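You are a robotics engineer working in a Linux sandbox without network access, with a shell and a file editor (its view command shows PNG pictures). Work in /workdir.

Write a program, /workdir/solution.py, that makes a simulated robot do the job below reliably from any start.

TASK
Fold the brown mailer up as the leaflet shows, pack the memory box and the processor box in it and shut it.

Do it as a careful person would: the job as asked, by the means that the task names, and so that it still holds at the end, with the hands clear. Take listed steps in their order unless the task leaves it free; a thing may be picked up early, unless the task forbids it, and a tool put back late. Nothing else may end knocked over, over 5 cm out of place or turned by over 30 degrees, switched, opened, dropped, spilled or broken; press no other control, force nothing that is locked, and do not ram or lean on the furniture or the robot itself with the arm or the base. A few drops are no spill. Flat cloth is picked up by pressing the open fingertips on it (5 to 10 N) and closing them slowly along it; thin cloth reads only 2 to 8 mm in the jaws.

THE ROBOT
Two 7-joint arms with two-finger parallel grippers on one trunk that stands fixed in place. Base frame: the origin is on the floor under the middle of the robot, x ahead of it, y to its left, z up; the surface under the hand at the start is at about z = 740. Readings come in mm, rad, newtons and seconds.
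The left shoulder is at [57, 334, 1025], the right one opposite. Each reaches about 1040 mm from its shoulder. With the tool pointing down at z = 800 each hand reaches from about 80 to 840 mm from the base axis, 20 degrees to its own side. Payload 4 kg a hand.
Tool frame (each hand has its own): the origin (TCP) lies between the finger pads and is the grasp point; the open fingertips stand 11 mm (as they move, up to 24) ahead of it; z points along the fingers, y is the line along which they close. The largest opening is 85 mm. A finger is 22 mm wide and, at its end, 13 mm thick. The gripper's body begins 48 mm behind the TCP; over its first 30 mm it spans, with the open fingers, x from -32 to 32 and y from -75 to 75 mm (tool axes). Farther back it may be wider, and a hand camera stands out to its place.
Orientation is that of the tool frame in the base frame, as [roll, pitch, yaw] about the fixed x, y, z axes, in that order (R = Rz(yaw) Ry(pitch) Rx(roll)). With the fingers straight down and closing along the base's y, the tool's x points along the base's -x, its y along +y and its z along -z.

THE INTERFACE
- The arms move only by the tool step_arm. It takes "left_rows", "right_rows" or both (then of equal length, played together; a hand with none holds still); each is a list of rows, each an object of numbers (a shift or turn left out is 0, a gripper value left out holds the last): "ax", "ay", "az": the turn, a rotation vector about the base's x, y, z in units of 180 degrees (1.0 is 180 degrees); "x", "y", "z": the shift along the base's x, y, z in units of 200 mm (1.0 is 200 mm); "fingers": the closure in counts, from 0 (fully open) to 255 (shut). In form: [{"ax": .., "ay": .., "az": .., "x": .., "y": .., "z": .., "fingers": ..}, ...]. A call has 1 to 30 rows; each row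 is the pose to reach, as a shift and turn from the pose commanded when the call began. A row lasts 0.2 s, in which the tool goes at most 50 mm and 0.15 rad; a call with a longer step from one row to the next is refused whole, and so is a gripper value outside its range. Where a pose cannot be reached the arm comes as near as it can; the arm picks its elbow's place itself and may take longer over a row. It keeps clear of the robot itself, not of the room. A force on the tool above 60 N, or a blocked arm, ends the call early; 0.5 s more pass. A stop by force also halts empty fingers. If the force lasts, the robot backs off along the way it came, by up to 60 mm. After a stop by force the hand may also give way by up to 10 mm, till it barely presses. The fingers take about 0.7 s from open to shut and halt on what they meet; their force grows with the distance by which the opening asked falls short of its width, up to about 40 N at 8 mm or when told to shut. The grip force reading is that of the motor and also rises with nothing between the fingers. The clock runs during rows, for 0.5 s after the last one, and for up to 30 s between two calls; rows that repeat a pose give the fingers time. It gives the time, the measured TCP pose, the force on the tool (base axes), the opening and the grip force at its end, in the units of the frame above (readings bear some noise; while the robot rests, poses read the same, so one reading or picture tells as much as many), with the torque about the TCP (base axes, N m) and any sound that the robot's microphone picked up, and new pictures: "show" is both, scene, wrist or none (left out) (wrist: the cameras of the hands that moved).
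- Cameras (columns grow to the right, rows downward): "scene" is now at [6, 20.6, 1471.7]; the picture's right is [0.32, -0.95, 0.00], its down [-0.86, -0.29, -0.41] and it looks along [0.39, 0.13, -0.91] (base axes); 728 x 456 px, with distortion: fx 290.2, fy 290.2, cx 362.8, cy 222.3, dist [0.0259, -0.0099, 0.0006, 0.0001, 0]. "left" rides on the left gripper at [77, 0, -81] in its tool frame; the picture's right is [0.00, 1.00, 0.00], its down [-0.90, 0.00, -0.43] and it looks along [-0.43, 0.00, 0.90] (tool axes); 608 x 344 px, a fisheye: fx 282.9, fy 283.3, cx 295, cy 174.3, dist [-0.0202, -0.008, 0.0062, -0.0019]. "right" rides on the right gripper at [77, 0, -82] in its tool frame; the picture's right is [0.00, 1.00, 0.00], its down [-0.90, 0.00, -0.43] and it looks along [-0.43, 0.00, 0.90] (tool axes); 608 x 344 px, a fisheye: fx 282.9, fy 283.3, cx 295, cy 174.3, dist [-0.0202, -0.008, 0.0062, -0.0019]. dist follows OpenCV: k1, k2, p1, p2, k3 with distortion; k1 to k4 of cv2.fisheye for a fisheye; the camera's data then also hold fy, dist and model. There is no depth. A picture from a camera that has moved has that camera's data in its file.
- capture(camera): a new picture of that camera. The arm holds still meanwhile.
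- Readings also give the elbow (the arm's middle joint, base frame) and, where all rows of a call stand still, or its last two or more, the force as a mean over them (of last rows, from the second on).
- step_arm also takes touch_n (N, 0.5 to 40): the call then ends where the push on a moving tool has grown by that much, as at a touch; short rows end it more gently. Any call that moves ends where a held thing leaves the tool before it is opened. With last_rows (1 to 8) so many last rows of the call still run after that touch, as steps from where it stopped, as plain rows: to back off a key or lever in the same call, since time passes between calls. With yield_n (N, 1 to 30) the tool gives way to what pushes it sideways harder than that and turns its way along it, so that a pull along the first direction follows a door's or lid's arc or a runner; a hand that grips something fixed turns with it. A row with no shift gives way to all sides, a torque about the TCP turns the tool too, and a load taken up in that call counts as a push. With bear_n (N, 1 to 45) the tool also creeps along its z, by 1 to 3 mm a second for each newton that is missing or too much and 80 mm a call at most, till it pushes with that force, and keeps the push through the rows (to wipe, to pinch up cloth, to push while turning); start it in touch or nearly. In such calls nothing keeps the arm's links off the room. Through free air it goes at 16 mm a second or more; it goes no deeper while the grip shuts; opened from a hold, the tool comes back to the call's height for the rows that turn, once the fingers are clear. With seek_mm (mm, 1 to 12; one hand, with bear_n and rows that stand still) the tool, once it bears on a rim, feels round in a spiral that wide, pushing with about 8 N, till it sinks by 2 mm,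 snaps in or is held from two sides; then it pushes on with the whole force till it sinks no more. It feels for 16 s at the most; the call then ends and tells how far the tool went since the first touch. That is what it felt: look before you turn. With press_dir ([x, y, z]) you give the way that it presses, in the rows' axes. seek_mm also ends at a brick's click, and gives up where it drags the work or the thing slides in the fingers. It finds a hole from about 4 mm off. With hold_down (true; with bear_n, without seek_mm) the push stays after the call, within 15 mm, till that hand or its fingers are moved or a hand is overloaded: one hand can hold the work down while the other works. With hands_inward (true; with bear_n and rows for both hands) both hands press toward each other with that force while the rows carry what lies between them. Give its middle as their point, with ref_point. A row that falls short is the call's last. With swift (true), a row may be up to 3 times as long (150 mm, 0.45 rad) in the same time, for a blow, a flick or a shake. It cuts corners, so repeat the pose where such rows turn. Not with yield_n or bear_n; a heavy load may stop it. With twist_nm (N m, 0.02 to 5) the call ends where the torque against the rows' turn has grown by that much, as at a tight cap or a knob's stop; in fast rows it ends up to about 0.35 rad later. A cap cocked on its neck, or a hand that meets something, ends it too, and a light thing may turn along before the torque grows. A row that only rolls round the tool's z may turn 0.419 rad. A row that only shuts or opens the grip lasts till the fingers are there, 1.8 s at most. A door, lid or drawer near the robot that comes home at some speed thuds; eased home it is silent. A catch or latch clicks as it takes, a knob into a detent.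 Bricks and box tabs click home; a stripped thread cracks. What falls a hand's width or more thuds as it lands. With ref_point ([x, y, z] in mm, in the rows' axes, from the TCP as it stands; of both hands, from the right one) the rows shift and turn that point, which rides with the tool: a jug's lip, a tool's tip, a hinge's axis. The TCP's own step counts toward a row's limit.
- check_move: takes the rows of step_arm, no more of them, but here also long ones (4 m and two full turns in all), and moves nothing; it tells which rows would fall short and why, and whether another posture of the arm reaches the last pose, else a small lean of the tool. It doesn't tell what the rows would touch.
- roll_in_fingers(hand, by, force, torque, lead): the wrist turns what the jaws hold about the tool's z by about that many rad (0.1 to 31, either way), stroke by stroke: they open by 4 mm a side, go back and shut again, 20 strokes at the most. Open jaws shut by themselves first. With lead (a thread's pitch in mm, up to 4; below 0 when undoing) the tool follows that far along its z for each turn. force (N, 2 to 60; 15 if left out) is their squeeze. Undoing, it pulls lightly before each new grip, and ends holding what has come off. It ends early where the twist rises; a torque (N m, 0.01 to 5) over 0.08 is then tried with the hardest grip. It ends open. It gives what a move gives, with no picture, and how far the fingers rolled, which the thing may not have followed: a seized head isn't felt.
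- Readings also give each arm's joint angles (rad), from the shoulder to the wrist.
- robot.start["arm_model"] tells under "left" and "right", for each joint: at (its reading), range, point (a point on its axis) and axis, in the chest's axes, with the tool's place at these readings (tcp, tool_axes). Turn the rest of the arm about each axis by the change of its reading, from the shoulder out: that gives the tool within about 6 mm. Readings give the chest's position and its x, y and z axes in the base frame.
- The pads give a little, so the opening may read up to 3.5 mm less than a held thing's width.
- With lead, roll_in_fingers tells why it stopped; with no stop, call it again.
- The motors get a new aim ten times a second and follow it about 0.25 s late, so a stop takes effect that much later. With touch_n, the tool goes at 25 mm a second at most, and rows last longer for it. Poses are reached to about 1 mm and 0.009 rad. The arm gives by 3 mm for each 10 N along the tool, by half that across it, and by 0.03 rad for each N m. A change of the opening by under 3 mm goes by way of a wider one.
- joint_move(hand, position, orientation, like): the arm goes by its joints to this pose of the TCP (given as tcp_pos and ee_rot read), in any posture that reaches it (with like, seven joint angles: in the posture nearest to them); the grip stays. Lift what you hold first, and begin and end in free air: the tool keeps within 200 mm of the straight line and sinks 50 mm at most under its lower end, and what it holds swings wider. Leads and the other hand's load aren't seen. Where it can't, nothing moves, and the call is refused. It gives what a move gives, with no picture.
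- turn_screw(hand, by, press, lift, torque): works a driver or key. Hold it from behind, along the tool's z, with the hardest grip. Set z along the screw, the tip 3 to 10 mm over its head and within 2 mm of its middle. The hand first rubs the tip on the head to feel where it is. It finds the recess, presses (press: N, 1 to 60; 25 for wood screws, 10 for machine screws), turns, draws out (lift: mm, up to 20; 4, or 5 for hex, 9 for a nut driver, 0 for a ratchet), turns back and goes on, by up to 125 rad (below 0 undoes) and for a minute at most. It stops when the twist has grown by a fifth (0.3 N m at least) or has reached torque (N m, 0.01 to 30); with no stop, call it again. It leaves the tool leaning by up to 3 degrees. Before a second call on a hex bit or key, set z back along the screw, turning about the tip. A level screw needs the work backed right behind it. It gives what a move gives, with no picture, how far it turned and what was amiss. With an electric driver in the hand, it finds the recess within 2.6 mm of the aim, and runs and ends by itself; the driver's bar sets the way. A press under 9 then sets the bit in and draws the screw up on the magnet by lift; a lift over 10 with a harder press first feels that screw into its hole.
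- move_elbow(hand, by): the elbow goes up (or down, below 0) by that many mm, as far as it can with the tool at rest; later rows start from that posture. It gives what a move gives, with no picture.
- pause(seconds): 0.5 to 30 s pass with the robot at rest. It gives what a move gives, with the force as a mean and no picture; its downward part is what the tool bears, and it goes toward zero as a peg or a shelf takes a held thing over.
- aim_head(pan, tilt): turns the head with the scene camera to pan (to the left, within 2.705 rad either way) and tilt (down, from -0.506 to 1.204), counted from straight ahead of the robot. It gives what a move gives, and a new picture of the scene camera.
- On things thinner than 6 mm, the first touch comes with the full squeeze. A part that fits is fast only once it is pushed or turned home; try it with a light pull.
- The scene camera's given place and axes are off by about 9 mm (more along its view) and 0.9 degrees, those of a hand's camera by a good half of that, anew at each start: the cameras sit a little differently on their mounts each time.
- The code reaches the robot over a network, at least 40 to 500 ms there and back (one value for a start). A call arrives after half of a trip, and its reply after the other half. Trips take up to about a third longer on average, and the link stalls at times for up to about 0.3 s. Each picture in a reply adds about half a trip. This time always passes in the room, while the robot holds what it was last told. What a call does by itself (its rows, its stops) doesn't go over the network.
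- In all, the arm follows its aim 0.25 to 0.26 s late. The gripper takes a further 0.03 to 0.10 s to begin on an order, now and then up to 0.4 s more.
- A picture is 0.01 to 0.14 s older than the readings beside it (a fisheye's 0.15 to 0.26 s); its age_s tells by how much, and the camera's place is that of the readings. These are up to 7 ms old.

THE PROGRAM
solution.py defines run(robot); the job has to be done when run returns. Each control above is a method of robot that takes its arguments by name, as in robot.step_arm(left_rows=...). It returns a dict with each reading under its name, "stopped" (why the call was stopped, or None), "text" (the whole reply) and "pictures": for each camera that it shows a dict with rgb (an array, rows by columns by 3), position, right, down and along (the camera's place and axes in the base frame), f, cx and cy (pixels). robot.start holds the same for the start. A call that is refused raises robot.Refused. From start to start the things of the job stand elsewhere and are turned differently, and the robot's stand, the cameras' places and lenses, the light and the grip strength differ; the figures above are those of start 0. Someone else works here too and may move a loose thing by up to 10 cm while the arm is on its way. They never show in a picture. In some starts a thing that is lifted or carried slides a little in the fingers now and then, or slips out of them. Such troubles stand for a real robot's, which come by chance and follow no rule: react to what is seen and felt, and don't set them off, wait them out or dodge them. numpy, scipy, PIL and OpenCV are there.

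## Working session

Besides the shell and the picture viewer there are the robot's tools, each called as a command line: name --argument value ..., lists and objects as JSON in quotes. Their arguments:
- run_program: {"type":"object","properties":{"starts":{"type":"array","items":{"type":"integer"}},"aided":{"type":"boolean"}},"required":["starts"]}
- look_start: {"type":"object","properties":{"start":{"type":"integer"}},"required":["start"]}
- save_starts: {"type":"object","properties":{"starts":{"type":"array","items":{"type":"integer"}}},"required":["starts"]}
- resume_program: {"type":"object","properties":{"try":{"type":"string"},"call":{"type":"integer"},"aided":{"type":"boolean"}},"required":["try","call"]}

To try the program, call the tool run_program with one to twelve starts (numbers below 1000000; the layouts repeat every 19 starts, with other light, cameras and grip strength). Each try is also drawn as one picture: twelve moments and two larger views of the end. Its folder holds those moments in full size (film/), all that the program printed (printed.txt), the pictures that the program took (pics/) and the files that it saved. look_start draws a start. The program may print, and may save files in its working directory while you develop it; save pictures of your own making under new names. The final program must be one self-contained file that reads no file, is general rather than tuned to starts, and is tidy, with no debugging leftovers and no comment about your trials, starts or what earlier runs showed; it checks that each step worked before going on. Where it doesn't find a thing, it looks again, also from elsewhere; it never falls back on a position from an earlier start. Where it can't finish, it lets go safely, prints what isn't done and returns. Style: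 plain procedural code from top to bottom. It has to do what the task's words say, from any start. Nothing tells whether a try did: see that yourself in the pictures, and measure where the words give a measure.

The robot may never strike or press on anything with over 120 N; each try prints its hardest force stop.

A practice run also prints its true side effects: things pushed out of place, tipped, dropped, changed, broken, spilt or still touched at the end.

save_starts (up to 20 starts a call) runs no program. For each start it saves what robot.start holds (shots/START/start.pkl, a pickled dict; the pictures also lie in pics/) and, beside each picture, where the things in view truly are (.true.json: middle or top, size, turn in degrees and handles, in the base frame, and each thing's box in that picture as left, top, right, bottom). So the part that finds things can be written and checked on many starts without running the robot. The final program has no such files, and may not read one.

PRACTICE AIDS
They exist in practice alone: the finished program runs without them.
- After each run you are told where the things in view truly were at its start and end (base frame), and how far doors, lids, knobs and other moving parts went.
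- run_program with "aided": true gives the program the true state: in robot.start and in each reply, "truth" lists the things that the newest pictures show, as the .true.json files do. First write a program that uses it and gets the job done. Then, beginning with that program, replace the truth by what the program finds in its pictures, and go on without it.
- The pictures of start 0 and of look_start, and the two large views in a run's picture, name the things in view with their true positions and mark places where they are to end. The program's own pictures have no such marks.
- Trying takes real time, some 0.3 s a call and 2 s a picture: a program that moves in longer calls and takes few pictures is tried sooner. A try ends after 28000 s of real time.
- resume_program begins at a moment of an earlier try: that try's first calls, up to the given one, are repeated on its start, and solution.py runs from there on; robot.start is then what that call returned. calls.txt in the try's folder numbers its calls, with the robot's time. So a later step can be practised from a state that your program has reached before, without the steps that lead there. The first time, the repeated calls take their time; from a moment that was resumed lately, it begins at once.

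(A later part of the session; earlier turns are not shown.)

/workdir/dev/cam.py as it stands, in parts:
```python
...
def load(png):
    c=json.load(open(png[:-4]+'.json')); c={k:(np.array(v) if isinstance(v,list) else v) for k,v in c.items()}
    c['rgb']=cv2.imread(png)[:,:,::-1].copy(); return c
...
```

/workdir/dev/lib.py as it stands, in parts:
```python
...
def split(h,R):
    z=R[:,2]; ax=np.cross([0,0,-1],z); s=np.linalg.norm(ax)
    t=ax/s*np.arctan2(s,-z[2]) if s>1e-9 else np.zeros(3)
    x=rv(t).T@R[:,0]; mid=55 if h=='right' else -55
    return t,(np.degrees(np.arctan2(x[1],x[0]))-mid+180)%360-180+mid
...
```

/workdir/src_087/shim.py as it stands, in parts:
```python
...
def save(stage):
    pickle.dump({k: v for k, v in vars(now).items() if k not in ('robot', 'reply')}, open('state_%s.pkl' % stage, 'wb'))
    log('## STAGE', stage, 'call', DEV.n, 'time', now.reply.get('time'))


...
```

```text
truly, at the end (base frame, mm): brown mailer left wall top middle [418.0, -55.0, 797.0], turned to 94.9 degrees (shut 90.0, open 0.0); brown mailer left outer wall middle [418.0, -53.0, 769.0], turned to 89.5 degrees (shut 90.0, open 0.0); brown mailer left lid wing middle [416.0, -62.0, 774.0], turned to 91.2 degrees (shut 90.0, open 0.0); brown mailer left inner wall middle [417.0, -58.0, 769.0], turned to 84.4 degrees (shut 90.0, open 0.0); brown mailer lid middle [409.0, -138.0, 795.0], turned to 91.0 degrees (shut 90.0, open 0.0); brown mailer tuck flap middle [360.0, -133.0, 768.0], turned to 88.5 degrees (shut 90.0, open 0.0); brown mailer front wall middle [356.0, -133.0, 769.0], turned to 85.2 degrees (shut 90.0, open 0.0); brown mailer back wall middle [459.0, -144.0, 769.0], turned to 91.4 degrees (shut 90.0, open 0.0); brown mailer right wall top middle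 [400.0, -222.0, 797.0], turned to 95.9 degrees (shut 90.0, open 0.0); brown mailer right outer wall middle [400.0, -224.0, 769.0], turned to 89.6 degrees (shut 90.0, open 0.0); brown mailer right inner wall middle [401.0, -219.0, 769.0], turned to 83.3 degrees (shut 90.0, open 0.0); key switch middle [407.0, 324.0, 756.0], turned -90.0 degrees; key switch middle [451.0, 324.0, 756.0], turned -90.0 degrees; key switch middle [495.0, 324.0, 756.0], turned -90.0 degrees; switch holder middle [473.0, 345.0, 747.0], turned -90.0 degrees; key switch middle [407.0, 366.0, 756.0], turned -90.0 degrees
truly, parts that move: brown mailer left back ear turns from 90 (shut) to 0 (open) degrees: 0 at the start, -17 to 152 on the way, 89.5 at the end; brown mailer back wall turns from 90 (shut) to 0 (open) degrees: -0 at the start, -0.1 to 148.2 on the way, 91.4 at the end; brown mailer left lid wing turns from 90 (shut) to 0 (open) degrees: 0 at the start, -1.5 to 168.3 on the way, 91.2 at the end; brown mailer left inner wall turns from 90 (shut) to 0 (open) degrees: -0 at the start, -0 to 135.9 on the way, 84.4 at the end; brown mailer left outer wall turns from 90 (shut) to 0 (open) degrees: -0 at the start, -0.8 to 90.6 on the way, 89.5 at the end; brown mailer left wall top turns from 90 (shut) to 0 (open) degrees: -0 at the start, -0.3 to 97 on the way, 94.9 at the end; brown mailer left front ear turns from 90 (shut) to 0 (open) degrees: -0 at the start, -26.5 to 172 on the way, 89.4 at the end; brown mailer front wall turns from 90 (shut) to 0 (open) degrees: 0 at the start, 0 to 151.9 on the way, 85.2 at the end
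Trying again: the left ears did not stay in.
The mailer is folded, packed and shut.

start 82: the program ran to its end; ended at 789 s after 364 calls; force stops 0; side effects: none; picture: runs/087_start82/film.png
truly, at the start (base frame, mm): brown mailer middle [384.0, -249.0, 741.0], turned -125.0 degrees; memory box middle [255.0, 42.0, 748.0], turned 73.0 degrees; brown mailer inside top [387.0, -252.0, 742.0], turned -125.0 degrees; processor box middle [402.0, 45.0, 748.0], turned 69.0 degrees; brown mailer right lid wing middle [458.0, -420.0, 741.0], turned to 0.0 degrees (shut 90.0, open 0.0); brown mailer left front ear middle [380.0, -119.0, 741.0], turned to -0.0 degrees (shut 90.0, open 0.0); brown mailer lid middle [513.0, -339.0, 741.0], turned to -0.0 degrees (shut 90.0, open 0.0); brown mailer right back ear middle [387.0, -380.0, 741.0], turned to 0.0 degrees (shut 90.0, open 0.0); brown mailer back wall middle [449.0, -294.0, 741.0], turned to 0.0 degrees (shut 90.0, open 0.0); brown mailer left inner wall middle [483.0, -106.0, 741.0], turned to -0.0 degrees (shut 90.0, open 0.0); brown mailer tuck flap middle [574.0, -381.0, 741.0], turned to -0.0 degrees (shut 90.0, open 0.0); brown mailer left wall top middle [466.0, -131.0, 741.0], turned to -0.0 degrees (shut 90.0, open 0.0); brown mailer left outer wall middle [449.0, -156.0, 741.0], turned to 0.0 degrees (shut 90.0, open 0.0); brown mailer right outer wall middle [319.0, -343.0, 741.0], turned to 0.0 degrees (shut 90.0, open 0.0); brown mailer right wall top middle [302.0, -368.0, 741.0], turned to -0.0 degrees (shut 90.0, open 0.0); brown mailer left lid wing middle [570.0, -258.0, 741.0], turned to 0.0 degrees (shut 90.0, open 0.0)
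truly, at the end (base frame, mm): brown mailer middle [396.0, -133.0, 741.0], turned -95.0 degrees; brown mailer left wall top middle [404.0, -50.0, 797.0], turned to 94.6 degrees (shut 90.0, open 0.0); brown mailer left outer wall middle [404.0, -48.0, 769.0], turned to 89.5 degrees (shut 90.0, open 0.0); brown mailer left inner wall middle [403.0, -53.0, 769.0], turned to 84.7 degrees (shut 90.0, open 0.0); brown mailer left lid wing middle [403.0, -57.0, 774.0], turned to 91.3 degrees (shut 90.0, open 0.0); brown mailer lid middle [396.0, -133.0, 795.0], turned to 91.0 degrees (shut 90.0, open 0.0); brown mailer back wall middle [446.0, -138.0, 769.0], turned to 91.4 degrees (shut 90.0, open 0.0); brown mailer tuck flap middle [347.0, -129.0, 768.0], turned to 88.5 degrees (shut 90.0, open 0.0); brown mailer front wall middle [343.0, -128.0, 769.0], turned to 85.2 degrees (shut 90.0, open 0.0); key switch middle [395.0, 274.0, 756.0], turned -90.0 degrees; key switch middle [439.0, 274.0, 756.0], turned -90.0 degrees; rubber stamp middle [635.0, 115.0, 779.0], turned -100.0 degrees; key switch middle [351.0, 274.0, 756.0], turned -90.0 degrees; key switch middle [307.0, 274.0, 756.0], turned -90.0 degrees; switch holder middle [373.0, 295.0, 747.0], turned -90.0 degrees; brown mailer right wall top middle [388.0, -217.0, 797.0], turned to 95.6 degrees (shut 90.0, open 0.0)
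truly, parts that move: brown mailer right lid wing turns from 90 (shut) to 0 (open) degrees: 0 at the start, 0 to 170.4 on the way, 92.3 at the end; brown mailer left front ear turns from 90 (shut) to 0 (open) degrees: -0 at the start, -26.4 to 148.3 on the way, 89.4 at the end; brown mailer lid turns from 90 (shut) to 0 (open) degrees: -0 at the start, -20.6 to 91 on the way, 91 at the end; brown mailer right back ear turns from 90 (shut) to 0 (open) degrees: 0 at the start, -1.2 to 148.3 on the way, 90.3 at the end; brown mailer back wall turns from 90 (shut) to 0 (open) degrees: 0 at the start, -0.1 to 147 on the way, 91.4 at the end; brown mailer left inner wall turns from 90 (shut) to 0 (open) degrees: -0 at the start, -0 to 134.5 on the way, 84.7 at the end; brown mailer tuck flap turns from 90 (shut) to 0 (open) degrees: -0 at the start, -78.4 to 112.5 on the way, 88.5 at the end; brown mailer left wall top turns from 90 (shut) to 0 (open) degrees: -0 at the start, -0.4 to 96.9 on the way, 94.6 at the end
The mailer is folded, packed and shut.

start 83: the program ran to its end; ended at 726 s after 350 calls; force stops 0; side effects: none; picture: runs/087_start83/film.png
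truly, at the start (base frame, mm): brown mailer middle [443.0, -113.0, 741.0], turned 139.0 degrees; memory box middle [333.0, 119.0, 748.0], turned -119.0 degrees; brown mailer inside top [441.0, -116.0, 742.0], turned 139.0 degrees; processor box middle [467.0, 187.0, 748.0], turned 117.0 degrees; key switch middle [489.0, 324.0, 756.0], turned -90.0 degrees; key switch middle [445.0, 324.0, 756.0], turned -90.0 degrees; key switch middle [401.0, 324.0, 756.0], turned -90.0 degrees; key switch middle [489.0, 366.0, 756.0], turned -90.0 degrees; key switch middle [445.0, 366.0, 756.0], turned -90.0 degrees; switch holder middle [423.0, 345.0, 747.0], turned -90.0 degrees; key switch middle [401.0, 366.0, 756.0], turned -90.0 degrees; key switch middle [357.0, 324.0, 756.0], turned -90.0 degrees; rubber stamp middle [685.0, 165.0, 779.0], turned -100.0 degrees; key switch middle [357.0, 366.0, 756.0], turned -90.0 degrees; brown mailer left back ear middle [473.0, -241.0, 741.0], turned to 0.0 degrees (shut 90.0, open 0.0); brown mailer left outer wall middle [529.0, -188.0, 741.0], turned to -0.0 degrees (shut 90.0, open 0.0)
truly, at the end (base frame, mm): brown mailer left wall top middle [423.0, -50.0, 797.0], turned to 95.0 degrees (shut 90.0, open 0.0); brown mailer left outer wall middle [423.0, -48.0, 769.0], turned to 89.5 degrees (shut 90.0, open 0.0); brown mailer left inner wall middle [423.0, -53.0, 769.0], turned to 84.3 degrees (shut 90.0, open 0.0); brown mailer left lid wing middle [422.0, -57.0, 774.0], turned to 92.0 degrees (shut 90.0, open 0.0); brown mailer lid middle [420.0, -134.0, 795.0], turned to 91.0 degrees (shut 90.0, open 0.0); brown mailer tuck flap middle [370.0, -132.0, 768.0], turned to 88.5 degrees (shut 90.0, open 0.0); brown mailer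 back wall middle [470.0, -135.0, 769.0], turned to 91.4 degrees (shut 90.0, open 0.0); brown mailer front wall middle [367.0, -132.0, 769.0], turned to 87.2 degrees (shut 90.0, open 0.0); brown mailer right wall top middle [417.0, -217.0, 797.0], turned to 95.7 degrees (shut 90.0, open 0.0); brown mailer right outer wall middle [417.0, -220.0, 769.0], turned to 89.5 degrees (shut 90.0, open 0.0); brown mailer right inner wall middle [417.0, -214.0, 769.0], turned to 83.6 degrees (shut 90.0, open 0.0); key switch middle [445.0, 324.0, 756.0], turned -90.0 degrees; key switch middle [401.0, 324.0, 756.0], turned -90.0 degrees; key switch middle [489.0, 324.0, 756.0], turned -90.0 degrees; key switch middle [357.0, 324.0, 756.0], turned -90.0 degrees; rubber stamp middle [685.0, 165.0, 779.0], turned -100.0 degrees
truly, parts that move: brown mailer left back ear turns from 90 (shut) to 0 (open) degrees: 0 at the start, -17.2 to 150.6 on the way, 89.5 at the end; brown mailer left outer wall turns from 90 (shut) to 0 (open) degrees: -0 at the start, -0.2 to 90.6 on the way, 89.5 at the end; brown mailer tuck flap turns from 90 (shut) to 0 (open) degrees: -0 at the start, -76 to 112.8 on the way, 88.5 at the end; brown mailer left lid wing turns from 90 (shut) to 0 (open) degrees: 0 at the start, -0.9 to 169.5 on the way, 92 at the end; brown mailer front wall turns from 90 (shut) to 0 (open) degrees: 0 at the start, 0 to 150.2 on the way, 87.2 at the end; brown mailer back wall turns from 90 (shut) to 0 (open) degrees: -0 at the start, -0.1 to 148.3 on the way, 91.4 at the end; brown mailer right outer wall turns from 90 (shut) to 0 (open) degrees: -0 at the start, -0.2 to 90.6 on the way, 89.5 at the end; brown mailer right front ear turns from 90 (shut) to 0 (open) degrees: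 -0 at the start, -21.4 to 149.3 on the way, 89.4 at the end
The mailer is folded, packed and shut.

start 84: the program ran to its end; ended at 913 s after 378 calls; force stops 0; side effects: none; picture: runs/087_start84/film.png
truly, at the start (base frame, mm): brown mailer middle [446.0, -120.0, 741.0], turned -99.0 degrees; memory box middle [403.0, 151.0, 748.0], turned -76.0 degrees; brown mailer inside top [450.0, -121.0, 742.0], turned -99.0 degrees; processor box middle [508.0, 126.0, 748.0], turned -171.0 degrees; key switch middle [489.0, 324.0, 756.0], turned -90.0 degrees; key switch middle [445.0, 324.0, 756.0], turned -90.0 degrees; key switch middle [401.0, 324.0, 756.0], turned -90.0 degrees; key switch middle [489.0, 366.0, 756.0], turned -90.0 degrees; key switch middle [445.0, 366.0, 756.0], turned -90.0 degrees; switch holder middle [423.0, 345.0, 747.0], turned -90.0 degrees; key switch middle [401.0, 366.0, 756.0], turned -90.0 degrees; key switch middle [357.0, 324.0, 756.0], turned -90.0 degrees; rubber stamp middle [685.0, 165.0, 779.0], turned -100.0 degrees; key switch middle [357.0, 366.0, 756.0], turned -90.0 degrees; brown mailer left inner wall middle [474.0, 51.0, 741.0], turned to -0.0 degrees (shut 90.0, open 0.0); brown mailer right outer wall middle [428.0, -233.0, 741.0], turned to -0.0 degrees (shut 90.0, open 0.0)
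truly, at the end (base frame, mm): brown mailer left wall top middle [406.0, -51.0, 797.0], turned to 95.0 degrees (shut 90.0, open 0.0); brown mailer left outer wall middle [406.0, -49.0, 769.0], turned to 89.5 degrees (shut 90.0, open 0.0); brown mailer left lid wing middle [404.0, -57.0, 774.0], turned to 90.8 degrees (shut 90.0, open 0.0); brown mailer left inner wall middle [405.0, -54.0, 769.0], turned to 84.2 degrees (shut 90.0, open 0.0); brown mailer lid middle [396.0, -134.0, 795.0], turned to 91.0 degrees (shut 90.0, open 0.0); brown mailer front wall middle [345.0, -128.0, 769.0], turned to 89.0 degrees (shut 90.0, open 0.0); brown mailer back wall middle [446.0, -140.0, 769.0], turned to 91.4 degrees (shut 90.0, open 0.0); brown mailer right wall top middle [387.0, -217.0, 797.0], turned to 96.0 degrees (shut 90.0, open 0.0); brown mailer right lid wing middle [387.0, -210.0, 774.0], turned to 92.1 degrees (shut 90.0, open 0.0); brown mailer right outer wall middle [386.0, -219.0, 769.0], turned to 89.6 degrees (shut 90.0, open 0.0); brown mailer right inner wall middle [387.0, -214.0, 769.0], turned to 83.2 degrees (shut 90.0, open 0.0); key switch middle [401.0, 324.0, 756.0], turned -90.0 degrees; key switch middle [445.0, 324.0, 756.0], turned -90.0 degrees; key switch middle [357.0, 324.0, 756.0], turned -90.0 degrees; key switch middle [489.0, 324.0, 756.0], turned -90.0 degrees; rubber stamp middle [685.0, 165.0, 779.0], turned -100.0 degrees
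truly, parts that move: brown mailer left inner wall turns from 90 (shut) to 0 (open) degrees: -0 at the start, -0 to 132.8 on the way, 84.2 at the end; brown mailer right outer wall turns from 90 (shut) to 0 (open) degrees: -0 at the start, -0.2 to 90.5 on the way, 89.6 at the end; brown mailer right inner wall turns from 90 (shut) to 0 (open) degrees: -0 at the start, -0 to 129.7 on the way, 83.2 at the end; brown mailer front wall turns from 90 (shut) to 0 (open) degrees: 0 at the start, 0 to 151.7 on the way, 89 at the end; brown mailer back wall turns from 90 (shut) to 0 (open) degrees: -0 at the start, -0 to 148.6 on the way, 91.4 at the end; brown mailer left outer wall turns from 90 (shut) to 0 (open) degrees: -0 at the start, -1.5 to 90.6 on the way, 89.5 at the end; brown mailer left front ear turns from 90 (shut) to 0 (open) degrees: -0 at the start, -26 to 153.8 on the way, 89.4 at the end; brown mailer right front ear turns from 90 (shut) to 0 (open) degrees: -0 at the start, -26 to 149.1 on the way, 89.5 at the end
Trying again: the flap could not be raised.
The mailer is folded, packed and shut.

start 85: the program ran to its end; ended at 925 s after 392 calls; force stops 0; side effects: none; picture: runs/087_start85/film.png
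truly, at the start (base frame, mm): brown mailer middle [337.0, -268.0, 741.0], turned -103.0 degrees; memory box middle [503.0, 16.0, 748.0], turned 3.0 degrees; brown mailer inside top [341.0, -269.0, 742.0], turned -103.0 degrees; processor box middle [515.0, -78.0, 748.0], turned -76.0 degrees; brown mailer left inner wall middle [377.0, -99.0, 741.0], turned to -0.0 degrees (shut 90.0, open 0.0); brown mailer left wall top middle [370.0, -127.0, 741.0], turned to -0.0 degrees (shut 90.0, open 0.0); brown mailer right lid wing middle [468.0, -400.0, 741.0], turned to 0.0 degrees (shut 90.0, open 0.0); brown mailer left outer wall middle [363.0, -157.0, 741.0], turned to -0.0 degrees (shut 90.0, open 0.0); brown mailer left front ear middle [286.0, -147.0, 741.0], turned to -0.0 degrees (shut 90.0, open 0.0); brown mailer left back ear middle [436.0, -183.0, 741.0], turned to 0.0 degrees (shut 90.0, open 0.0); brown mailer right back ear middle [388.0, -388.0, 741.0], turned to 0.0 degrees (shut 90.0, open 0.0); stapler arm middle [759.0, -495.0, 781.0], turned to -0.0 degrees (shut 0.0, open 9.0); stapler middle [760.0, -495.0, 756.0], turned 175.0 degrees; brown mailer tuck flap middle [562.0, -321.0, 741.0], turned to -0.0 degrees (shut 90.0, open 0.0); brown mailer right inner wall middle [297.0, -437.0, 741.0], turned to -0.0 degrees (shut 90.0, open 0.0); brown mailer lid middle [489.0, -304.0, 741.0], turned to -0.0 degrees (shut 90.0, open 0.0)
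truly, at the end (base frame, mm): brown mailer middle [402.0, -132.0, 741.0], turned -96.0 degrees; brown mailer left wall top middle [411.0, -49.0, 797.0], turned to 94.9 degrees (shut 90.0, open 0.0); brown mailer left outer wall middle [411.0, -47.0, 769.0], turned to 89.5 degrees (shut 90.0, open 0.0); brown mailer left inner wall middle [411.0, -52.0, 769.0], turned to 84.3 degrees (shut 90.0, open 0.0); brown mailer left lid wing middle [410.0, -57.0, 774.0], turned to 94.4 degrees (shut 90.0, open 0.0); key switch middle [439.0, 224.0, 756.0], turned -90.0 degrees; key switch middle [395.0, 224.0, 756.0], turned -90.0 degrees; brown mailer lid middle [402.0, -132.0, 795.0], turned to 91.0 degrees (shut 90.0, open 0.0); key switch middle [351.0, 224.0, 756.0], turned -90.0 degrees; brown mailer tuck flap middle [353.0, -127.0, 768.0], turned to 88.5 degrees (shut 90.0, open 0.0); brown mailer front wall middle [350.0, -127.0, 769.0], turned to 86.6 degrees (shut 90.0, open 0.0); brown mailer back wall middle [453.0, -137.0, 769.0], turned to 91.4 degrees (shut 90.0, open 0.0); switch holder middle [373.0, 245.0, 747.0], turned -90.0 degrees; key switch middle [307.0, 224.0, 756.0], turned -90.0 degrees; key switch middle [439.0, 266.0, 756.0], turned -90.0 degrees; rubber stamp middle [635.0, 65.0, 779.0], turned -100.0 degrees
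truly, parts that move: brown mailer left inner wall turns from 90 (shut) to 0 (open) degrees: -0 at the start, -0 to 136.8 on the way, 84.3 at the end; brown mailer left wall top turns from 90 (shut) to 0 (open) degrees: -0 at the start, -0.3 to 97 on the way, 94.9 at the end; brown mailer right lid wing turns from 90 (shut) to 0 (open) degrees: 0 at the start, 0 to 168.9 on the way, 92.8 at the end; brown mailer left outer wall turns from 90 (shut) to 0 (open) degrees: -0 at the start, -0.6 to 90.6 on the way, 89.5 at the end; brown mailer left front ear turns from 90 (shut) to 0 (open) degrees: -0 at the start, -27.5 to 151.4 on the way, 89.4 at the end; brown mailer left back ear turns from 90 (shut) to 0 (open) degrees: 0 at the start, -18.3 to 152 on the way, 89.5 at the end; brown mailer right back ear turns from 90 (shut) to 0 (open) degrees: 0 at the start, -6.9 to 147.4 on the way, 90.9 at the end; stapler arm turns from 0 (shut) to 9 (open) degrees: -0 at the start, -0 to -0 on the way, -0 at the end
Trying again: the flap could not be raised.
The mailer is folded, packed and shut.

start 86: the program ran to its end; ended at 822 s after 381 calls; force stops 0; side effects: none; picture: runs/087_start86/film.png
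truly, at the start (base frame, mm): brown mailer middle [455.0, -89.0, 741.0], turned 176.0 degrees; memory box middle [321.0, 141.0, 748.0], turned -135.0 degrees; brown mailer inside top [454.0, -93.0, 742.0], turned 176.0 degrees; processor box middle [457.0, 129.0, 748.0], turned -18.0 degrees; key switch middle [439.0, 274.0, 756.0], turned -90.0 degrees; key switch middle [439.0, 316.0, 756.0], turned -90.0 degrees; key switch middle [395.0, 274.0, 756.0], turned -90.0 degrees; key switch middle [395.0, 316.0, 756.0], turned -90.0 degrees; key switch middle [351.0, 274.0, 756.0], turned -90.0 degrees; switch holder middle [373.0, 295.0, 747.0], turned -90.0 degrees; key switch middle [351.0, 316.0, 756.0], turned -90.0 degrees; rubber stamp middle [635.0, 115.0, 779.0], turned -100.0 degrees; small knob middle [483.0, 402.0, 748.0], turned -90.0 degrees; key switch middle [307.0, 274.0, 756.0], turned -90.0 degrees; brown mailer lid middle [444.0, -245.0, 741.0], turned to -0.0 degrees (shut 90.0, open 0.0); brown mailer left lid wing middle [542.0, -253.0, 741.0], turned to 0.0 degrees (shut 90.0, open 0.0)
truly, at the end (base frame, mm): brown mailer middle [403.0, -130.0, 741.0], turned -94.0 degrees; brown mailer left wall top middle [409.0, -46.0, 797.0], turned to 95.0 degrees (shut 90.0, open 0.0); brown mailer left outer wall middle [409.0, -44.0, 769.0], turned to 89.5 degrees (shut 90.0, open 0.0); brown mailer left lid wing middle [408.0, -53.0, 774.0], turned to 91.2 degrees (shut 90.0, open 0.0); brown mailer left inner wall middle [408.0, -49.0, 769.0], turned to 84.2 degrees (shut 90.0, open 0.0); brown mailer lid middle [403.0, -130.0, 795.0], turned to 91.0 degrees (shut 90.0, open 0.0); brown mailer back wall middle [453.0, -133.0, 769.0], turned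 to 91.4 degrees (shut 90.0, open 0.0); brown mailer front wall middle [351.0, -126.0, 769.0], turned to 89.0 degrees (shut 90.0, open 0.0); key switch middle [439.0, 274.0, 756.0], turned -90.0 degrees; key switch middle [395.0, 274.0, 756.0], turned -90.0 degrees; rubber stamp middle [635.0, 115.0, 779.0], turned -100.0 degrees; key switch middle [351.0, 274.0, 756.0], turned -90.0 degrees; key switch middle [307.0, 274.0, 756.0], turned -90.0 degrees; switch holder middle [373.0, 295.0, 747.0], turned -90.0 degrees; brown mailer right wall top middle [397.0, -213.0, 797.0], turned to 95.6 degrees (shut 90.0, open 0.0); key switch middle [439.0, 316.0, 756.0], turned -90.0 degrees
truly, parts that move: brown mailer lid turns from 90 (shut) to 0 (open) degrees: -0 at the start, -5.8 to 91 on the way, 91 at the end; brown mailer left lid wing turns from 90 (shut) to 0 (open) degrees: 0 at the start, -1.4 to 166.5 on the way, 91.2 at the end; brown mailer tuck flap turns from 90 (shut) to 0 (open) degrees: -0 at the start, -77.6 to 114.1 on the way, 88.6 at the end; brown mailer front wall turns from 90 (shut) to 0 (open) degrees: 0 at the start, -0.3 to 151.3 on the way, 89 at the end; brown mailer back wall turns from 90 (shut) to 0 (open) degrees: -0 at the start, -0 to 147.6 on the way, 91.4 at the end; brown mailer right outer wall turns from 90 (shut) to 0 (open) degrees: -0 at the start, -0.2 to 90.5 on the way, 89.6 at the end; brown mailer left outer wall turns from 90 (shut) to 0 (open) degrees: -0 at the start, -0.5 to 90.6 on the way, 89.5 at the end; brown mailer right front ear turns from 90 (shut) to 0 (open) degrees: -0 at the start, -24.6 to 149.3 on the way, 89.4 at the end
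The mailer is folded, packed and shut.

start 87: the program ran to its end; ended at 827 s after 355 calls; force stops 0; side effects: none; picture: runs/087_start87/film.png
truly, at the start (base frame, mm): brown mailer middle [285.0, -116.0, 741.0], turned -95.0 degrees; memory box middle [345.0, 102.0, 750.0], turned -9.0 degrees; brown mailer inside top [289.0, -116.0, 742.0], turned -95.0 degrees; processor box middle [459.0, 1.0, 750.0], turned -113.0 degrees; rubber stamp middle [635.0, 115.0, 779.0], turned -100.0 degrees; brown mailer left lid wing middle [451.0, -33.0, 741.0], turned to -0.0 degrees (shut 90.0, open 0.0); key switch middle [439.0, 274.0, 756.0], turned -90.0 degrees; brown mailer right lid wing middle [433.0, -229.0, 741.0], turned to 0.0 degrees (shut 90.0, open 0.0); brown mailer left back ear middle [372.0, -18.0, 741.0], turned to 0.0 degrees (shut 90.0, open 0.0); key switch middle [395.0, 274.0, 756.0], turned -90.0 degrees; key switch middle [439.0, 316.0, 756.0], turned -90.0 degrees; brown mailer right back ear middle [351.0, -228.0, 741.0], turned to 0.0 degrees (shut 90.0, open 0.0); brown mailer tuck flap middle [515.0, -138.0, 741.0], turned to -0.0 degrees (shut 90.0, open 0.0); tape dispenser middle [770.0, 160.0, 776.0], turned -170.0 degrees; brown mailer lid middle [441.0, -131.0, 741.0], turned to -0.0 degrees (shut 90.0, open 0.0); brown mailer left inner wall middle [301.0, 57.0, 741.0], turned to -0.0 degrees (shut 90.0, open 0.0)
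truly, at the end (base frame, mm): brown mailer left wall top middle [400.0, -54.0, 797.0], turned to 94.9 degrees (shut 90.0, open 0.0); brown mailer left outer wall middle [400.0, -52.0, 769.0], turned to 89.5 degrees (shut 90.0, open 0.0); brown mailer left inner wall middle [400.0, -57.0, 769.0], turned to 84.4 degrees (shut 90.0, open 0.0); brown mailer left lid wing middle [399.0, -61.0, 774.0], turned to 92.8 degrees (shut 90.0, open 0.0); brown mailer lid middle [399.0, -138.0, 795.0], turned to 91.0 degrees (shut 90.0, open 0.0); brown mailer tuck flap middle [350.0, -137.0, 768.0], turned to 88.5 degrees (shut 90.0, open 0.0); brown mailer back wall middle [449.0, -138.0, 769.0], turned to 91.4 degrees (shut 90.0, open 0.0); brown mailer front wall middle [346.0, -137.0, 769.0], turned to 86.2 degrees (shut 90.0, open 0.0); key switch middle [395.0, 274.0, 756.0], turned -90.0 degrees; key switch middle [439.0, 274.0, 756.0], turned -90.0 degrees; key switch middle [351.0, 274.0, 756.0], turned -90.0 degrees; key switch middle [307.0, 274.0, 756.0], turned -90.0 degrees; rubber stamp middle [635.0, 115.0, 779.0], turned -100.0 degrees; switch holder middle [373.0, 295.0, 747.0], turned -90.0 degrees; brown mailer right wall top middle [398.0, -221.0, 797.0], turned to 95.8 degrees (shut 90.0, open 0.0); brown mailer right outer wall middle [398.0, -224.0, 769.0], turned to 89.6 degrees (shut 90.0, open 0.0)
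truly, parts that move: brown mailer left lid wing turns from 90 (shut) to 0 (open) degrees: -0 at the start, -1.4 to 170.4 on the way, 92.8 at the end; brown mailer right lid wing turns from 90 (shut) to 0 (open) degrees: 0 at the start, 0 to 171.2 on the way, 94.4 at the end; brown mailer left back ear turns from 90 (shut) to 0 (open) degrees: 0 at the start, -14.8 to 154.1 on the way, 89.5 at the end; brown mailer right back ear turns from 90 (shut) to 0 (open) degrees: 0 at the start, -1.2 to 147.5 on the way, 90.8 at the end; brown mailer tuck flap turns from 90 (shut) to 0 (open) degrees: -0 at the start, -76.5 to 111 on the way, 88.5 at the end; brown mailer lid turns from 90 (shut) to 0 (open) degrees: -0 at the start, -15.4 to 91 on the way, 91 at the end; brown mailer left inner wall turns from 90 (shut) to 0 (open) degrees: -0 at the start, -0 to 136.4 on the way, 84.4 at the end; brown mailer front wall turns from 90 (shut) to 0 (open) degrees: -0 at the start, -0 to 151.6 on the way, 86.2 at the end
The mailer is folded, packed and shut.
```

```bash
cd /workdir && cat dev/ends.py && python3 dev/ends.py 087 && python3 -c "
from PIL import Image; print(Image.open('tmp/a.png').size)"; grep -lE "left the tool|thud" runs/087_start*/calls.txt; grep -hE "left the tool|thud" runs/087_start*/calls.txt | cut -c1-300 | head; head -c 700 runs/087_start76/calls.txt
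```

```text
import sys,glob,os
from PIL import Image, ImageDraw
run=sys.argv[1]
ds=sorted(glob.glob('/workdir/runs/%s_start*'%run),key=lambda d:int(d.split('start')[-1]))
W,H=300,200
M=Image.new('RGB',(W*4,H*((len(ds)+1)//2)))
for k,d in enumerate(ds):
    sc=sorted(glob.glob(d+'/pics/*_scene.png'),key=lambda p:int(os.path.basename(p).split('_')[0]))
    for j,p in enumerate((sc[-2],sc[-1])):
        im=Image.open(p).convert('RGB').crop((290,130,500,270)).resize((W,H),Image.LANCZOS)
        ImageDraw.Draw(im).text((3,3),d.split('/')[-1]+' '+os.path.basename(p),fill=(255,255,0))
        M.paste(im,(((k%2)*2+j)*W,(k//2)*H))
M.save('/workdir/tmp/a.png')
(1200, 1200)
1 3.3 s joint_move
2 6.7 s joint_move
3 8.3 s aim_head
4 9.0 s capture
5 13.7 s step_arm
6 16.3 s step_arm
7 17.8 s step_arm
8 21.6 s joint_move
9 22.0 s capture
10 26.4 s step_arm
11 26.9 s capture
12 31.2 s step_arm
13 31.7 s capture
14 36.2 s step_arm
15 36.6 s capture
16 39.0 s step_arm
17 41.9 s step_arm
18 42.3 s capture
19 46.7 s step_arm
20 47.1 s capture
21 51.7 s step_arm
22 52.1 s capture
23 54.2 s step_arm
24 54.7 s capture
25 56.9 s capture
26 58.4 s capture
27 59.3 s capture
28 60.1 s capture
29 64.6 s step_arm
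30 66.3 s step_arm
31 67.4 s step_arm
32 72.4 s step_arm
33 74.3 s step_arm
34 74.8 s capture
35 78.6 s step_arm
36 80.1 s step_arm
37 81.3 s step_arm
38 84.4 s step_arm
```

View /workdir/tmp/a.png

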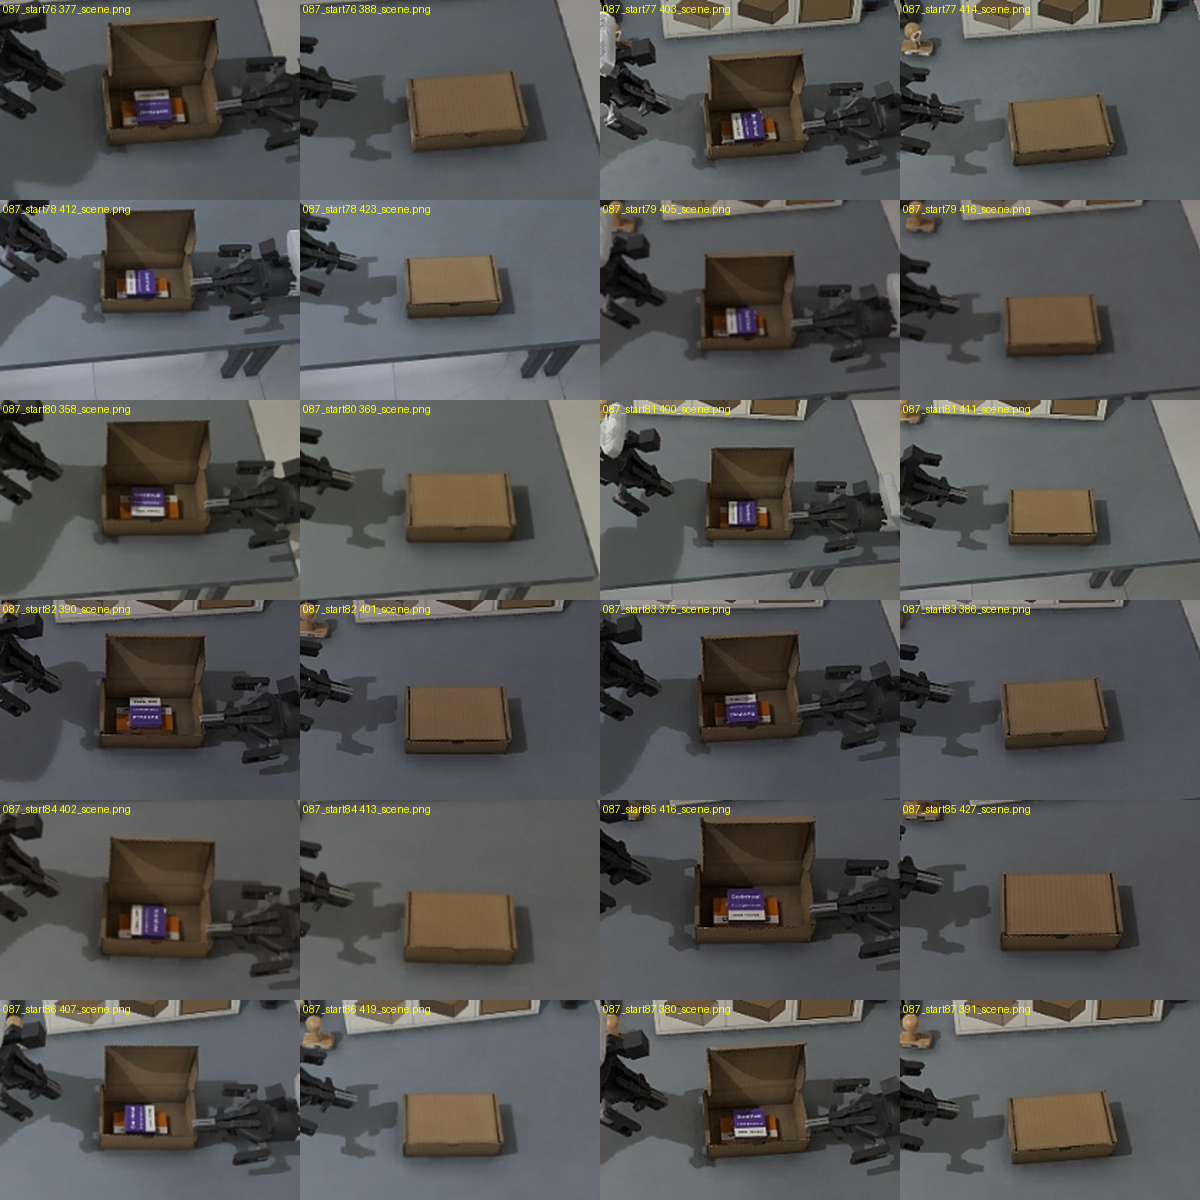

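```bash
cd /workdir && ls runs/087_start76 runs/087_start76/pics | head -30; cat $(ls runs/087_start76/pics/*_left.json | head -1); echo; python3 - <<'E'
import glob,json,os,numpy as np
from PIL import Image, ImageDraw
rows=[]
for d in sorted(glob.glob('runs/087_start*'),key=lambda d:int(d.split('start')[-1])):
    out=[]
    for p in sorted(glob.glob(d+'/pics/*_left.json'),key=lambda p:int(os.path.basename(p).split('_')[0])):
        j=json.load(open(p))
        if 'position' not in j: continue
        a=np.array(j['along']); pos=np.array(j['position'])
        if abs(a[2]+0.903)<0.012 and abs(j['right'][2])<0.02 and 935<pos[2]<965:
            out.append((int(os.path.basename(p).split('_')[0]),pos[:2].round().tolist(),p[:-5]+'.png'))
    print(d,[(n,q) for n,q,_ in out]); rows.append((d,out))
W,H=200,113
M=Image.new('RGB',(W*max(1,max(len(o) for _,o in rows)),H*len(rows)))
for k,(d,o) in enumerate(rows):
    for j,(n,_,p) in enumerate(o):
        im=Image.open(p).convert('RGB').resize((W,H),Image.LANCZOS); ImageDraw.Draw(im).text((3,3),d[-7:]+' %d'%n,fill=(255,255,0)); M.paste(im,(j*W,k*H))
M.save('tmp/b.png')
E
```

```text
runs/087_start76:
calls.txt
film
film.png
pics
printed.txt
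solution.py

runs/087_start76/pics:
000_left.json
000_left.png
000_right.json
000_right.png
000_scene.json
000_scene.png
004_scene.json
004_scene.png
005_scene.json
005_scene.png
012_scene.json
012_scene.png
014_left.json
014_left.png
017_left.json
017_left.png
019_left.json
019_left.png
023_right.json
023_right.png
026_right.json
{"position": [420.9, 220.1, 1137.7], "right": [0.0009, 1.0, 0.0], "down": [0.9029, -0.0009, 0.4301], "along": [0.4301, -0.0004, -0.9029], "f": 282.9, "cx": 295.0, "cy": 174.3, "fy": 283.3, "dist": [-0.0202, -0.008, 0.0062, -0.0019], "model": "fisheye", "age_s": 0.249}
runs/087_start76 [(295, [308.0, 229.0]), (317, [413.0, 132.0])]
runs/087_start77 [(36, [354.0, -15.0]), (303, [328.0, 140.0]), (317, [365.0, 78.0]), (342, [539.0, 94.0])]
runs/087_start78 [(37, [651.0, -69.0]), (55, [457.0, 18.0]), (296, [677.0, 187.0]), (301, [686.0, 190.0]), (303, [743.0, 184.0]), (312, [745.0, 185.0]), (339, [709.0, 73.0]), (353, [547.0, 38.0])]
runs/087_start79 [(37, [407.0, 74.0]), (55, [362.0, 73.0]), (322, [632.0, 271.0]), (345, [561.0, 110.0])]
runs/087_start80 [(258, [574.0, 247.0]), (284, [610.0, 133.0]), (298, [420.0, 22.0])]
runs/087_start81 [(39, [380.0, 71.0]), (317, [370.0, 134.0]), (339, [539.0, 172.0])]
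runs/087_start82 [(38, [384.0, 5.0]), (55, [244.0, 2.0]), (302, [284.0, 136.0]), (307, [282.0, 132.0]), (309, [332.0, 136.0]), (331, [529.0, 78.0])]
runs/087_start83 [(37, [313.0, 85.0]), (292, [332.0, 169.0]), (315, [483.0, 152.0])]
runs/087_start84 [(39, [547.0, 131.0]), (56, [416.0, 113.0]), (318, [409.0, 140.0]), (342, [525.0, 130.0])]
runs/087_start85 [(37, [517.0, -120.0]), (46, [523.0, -121.0]), (49, [601.0, -163.0]), (66, [542.0, 20.0]), (336, [590.0, 241.0]), (357, [553.0, 78.0])]
runs/087_start86 [(37, [438.0, 93.0]), (49, [445.0, 90.0]), (66, [286.0, 112.0]), (321, [516.0, 280.0]), (346, [554.0, 159.0])]
runs/087_start87 [(37, [500.0, -20.0]), (56, [384.0, 97.0]), (297, [360.0, 168.0]), (320, [513.0, 105.0])]
```

```bash
cd /workdir && python3 - <<'E'
import glob,os
from PIL import Image, ImageDraw
sel={77:(296,330),78:(290,365),80:(278,312),82:(296,322),85:(30,58),86:(30,58)}
for s,(a,b) in sel.items():
    ps=[p for p in sorted(glob.glob('runs/087_start%d/pics/*.png'%s),key=lambda p:int(os.path.basename(p).split('_')[0])) if a<=int(os.path.basename(p).split('_')[0])<=b]
    print(s,[os.path.basename(p)[:-4] for p in ps])
E
sed -n 276,305p runs/087_start78/calls.txt | tr '\n' ';'; echo; cat runs/087_start80/printed.txt
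```

```text
77 ['297_left', '298_scene', '299_left', '301_scene', '303_left', '311_left', '312_scene', '313_left', '315_scene', '317_left', '330_left']
78 ['290_left', '292_scene', '294_scene', '296_left', '301_left', '303_left', '312_left', '327_left', '328_scene', '329_left', '331_left', '332_scene', '333_left', '335_scene', '337_scene', '339_left', '347_left', '348_scene', '349_left', '351_scene', '353_left']
80 ['278_left', '280_scene', '282_scene', '284_left', '292_left', '293_scene', '294_left', '296_scene', '298_left', '312_left']
82 ['296_left', '297_scene', '298_left', '300_scene', '302_left', '307_left', '309_left', '321_left', '322_scene']
85 ['031_scene', '032_scene', '033_scene', '034_scene', '035_scene', '037_left', '046_left', '049_left']
86 ['031_scene', '032_scene', '033_scene', '034_scene', '035_scene', '037_left', '049_left']
276 658.6 s step_arm;277 658.9 s capture;278 661.2 s step_arm;279 663.2 s step_arm;280 665.2 s step_arm;281 666.8 s step_arm;282 670.3 s step_arm;283 672.9 s step_arm;284 676.3 s step_arm;285 677.5 s step_arm;286 678.7 s step_arm;287 679.9 s step_arm;288 681.5 s step_arm;289 684.3 s step_arm;290 686.5 s step_arm;291 686.8 s capture;292 687.3 s capture;293 688.1 s capture;294 690.5 s step_arm;295 690.8 s capture;296 691.2 s capture;297 691.9 s capture;298 694.5 s step_arm;299 694.8 s capture;300 698.9 s joint_move;301 699.2 s capture;302 704.1 s step_arm;303 704.4 s capture;304 707.0 s step_arm;305 709.3 s step_arm;
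The mailer is folded, packed and shut.
```

```bash
cd /workdir && python3 - <<'E'
from PIL import Image, ImageDraw
sel={77:['301_scene','303_left','311_left','315_scene','317_left'],
78:['294_scene','296_left','301_left','303_left','312_left'],
178:['337_scene','339_left','347_left','351_scene','353_left'],
80:['282_scene','284_left','292_left','296_scene','298_left'],
82:['300_scene','302_left','307_left','309_left','321_left'],
85:['035_scene','037_left','046_left','049_left'],
86:['035_scene','037_left','049_left']}
W,H=320,190
M=Image.new('RGB',(W*5,H*len(sel)))
for k,(s,ns) in enumerate(sel.items()):
    for j,n in enumerate(ns):
        im=Image.open('runs/087_start%d/pics/%s.png'%(s%100,n)).convert('RGB')
        if 'scene' in n: im=im.crop((120,50,520,290))
        im=im.resize((W,H),Image.LANCZOS); ImageDraw.Draw(im).text((3,3),'%d %s'%(s%100,n),fill=(255,255,0)); M.paste(im,(j*W,k*H))
M.save('tmp/b.png')
E
```

```text
(no output)
```

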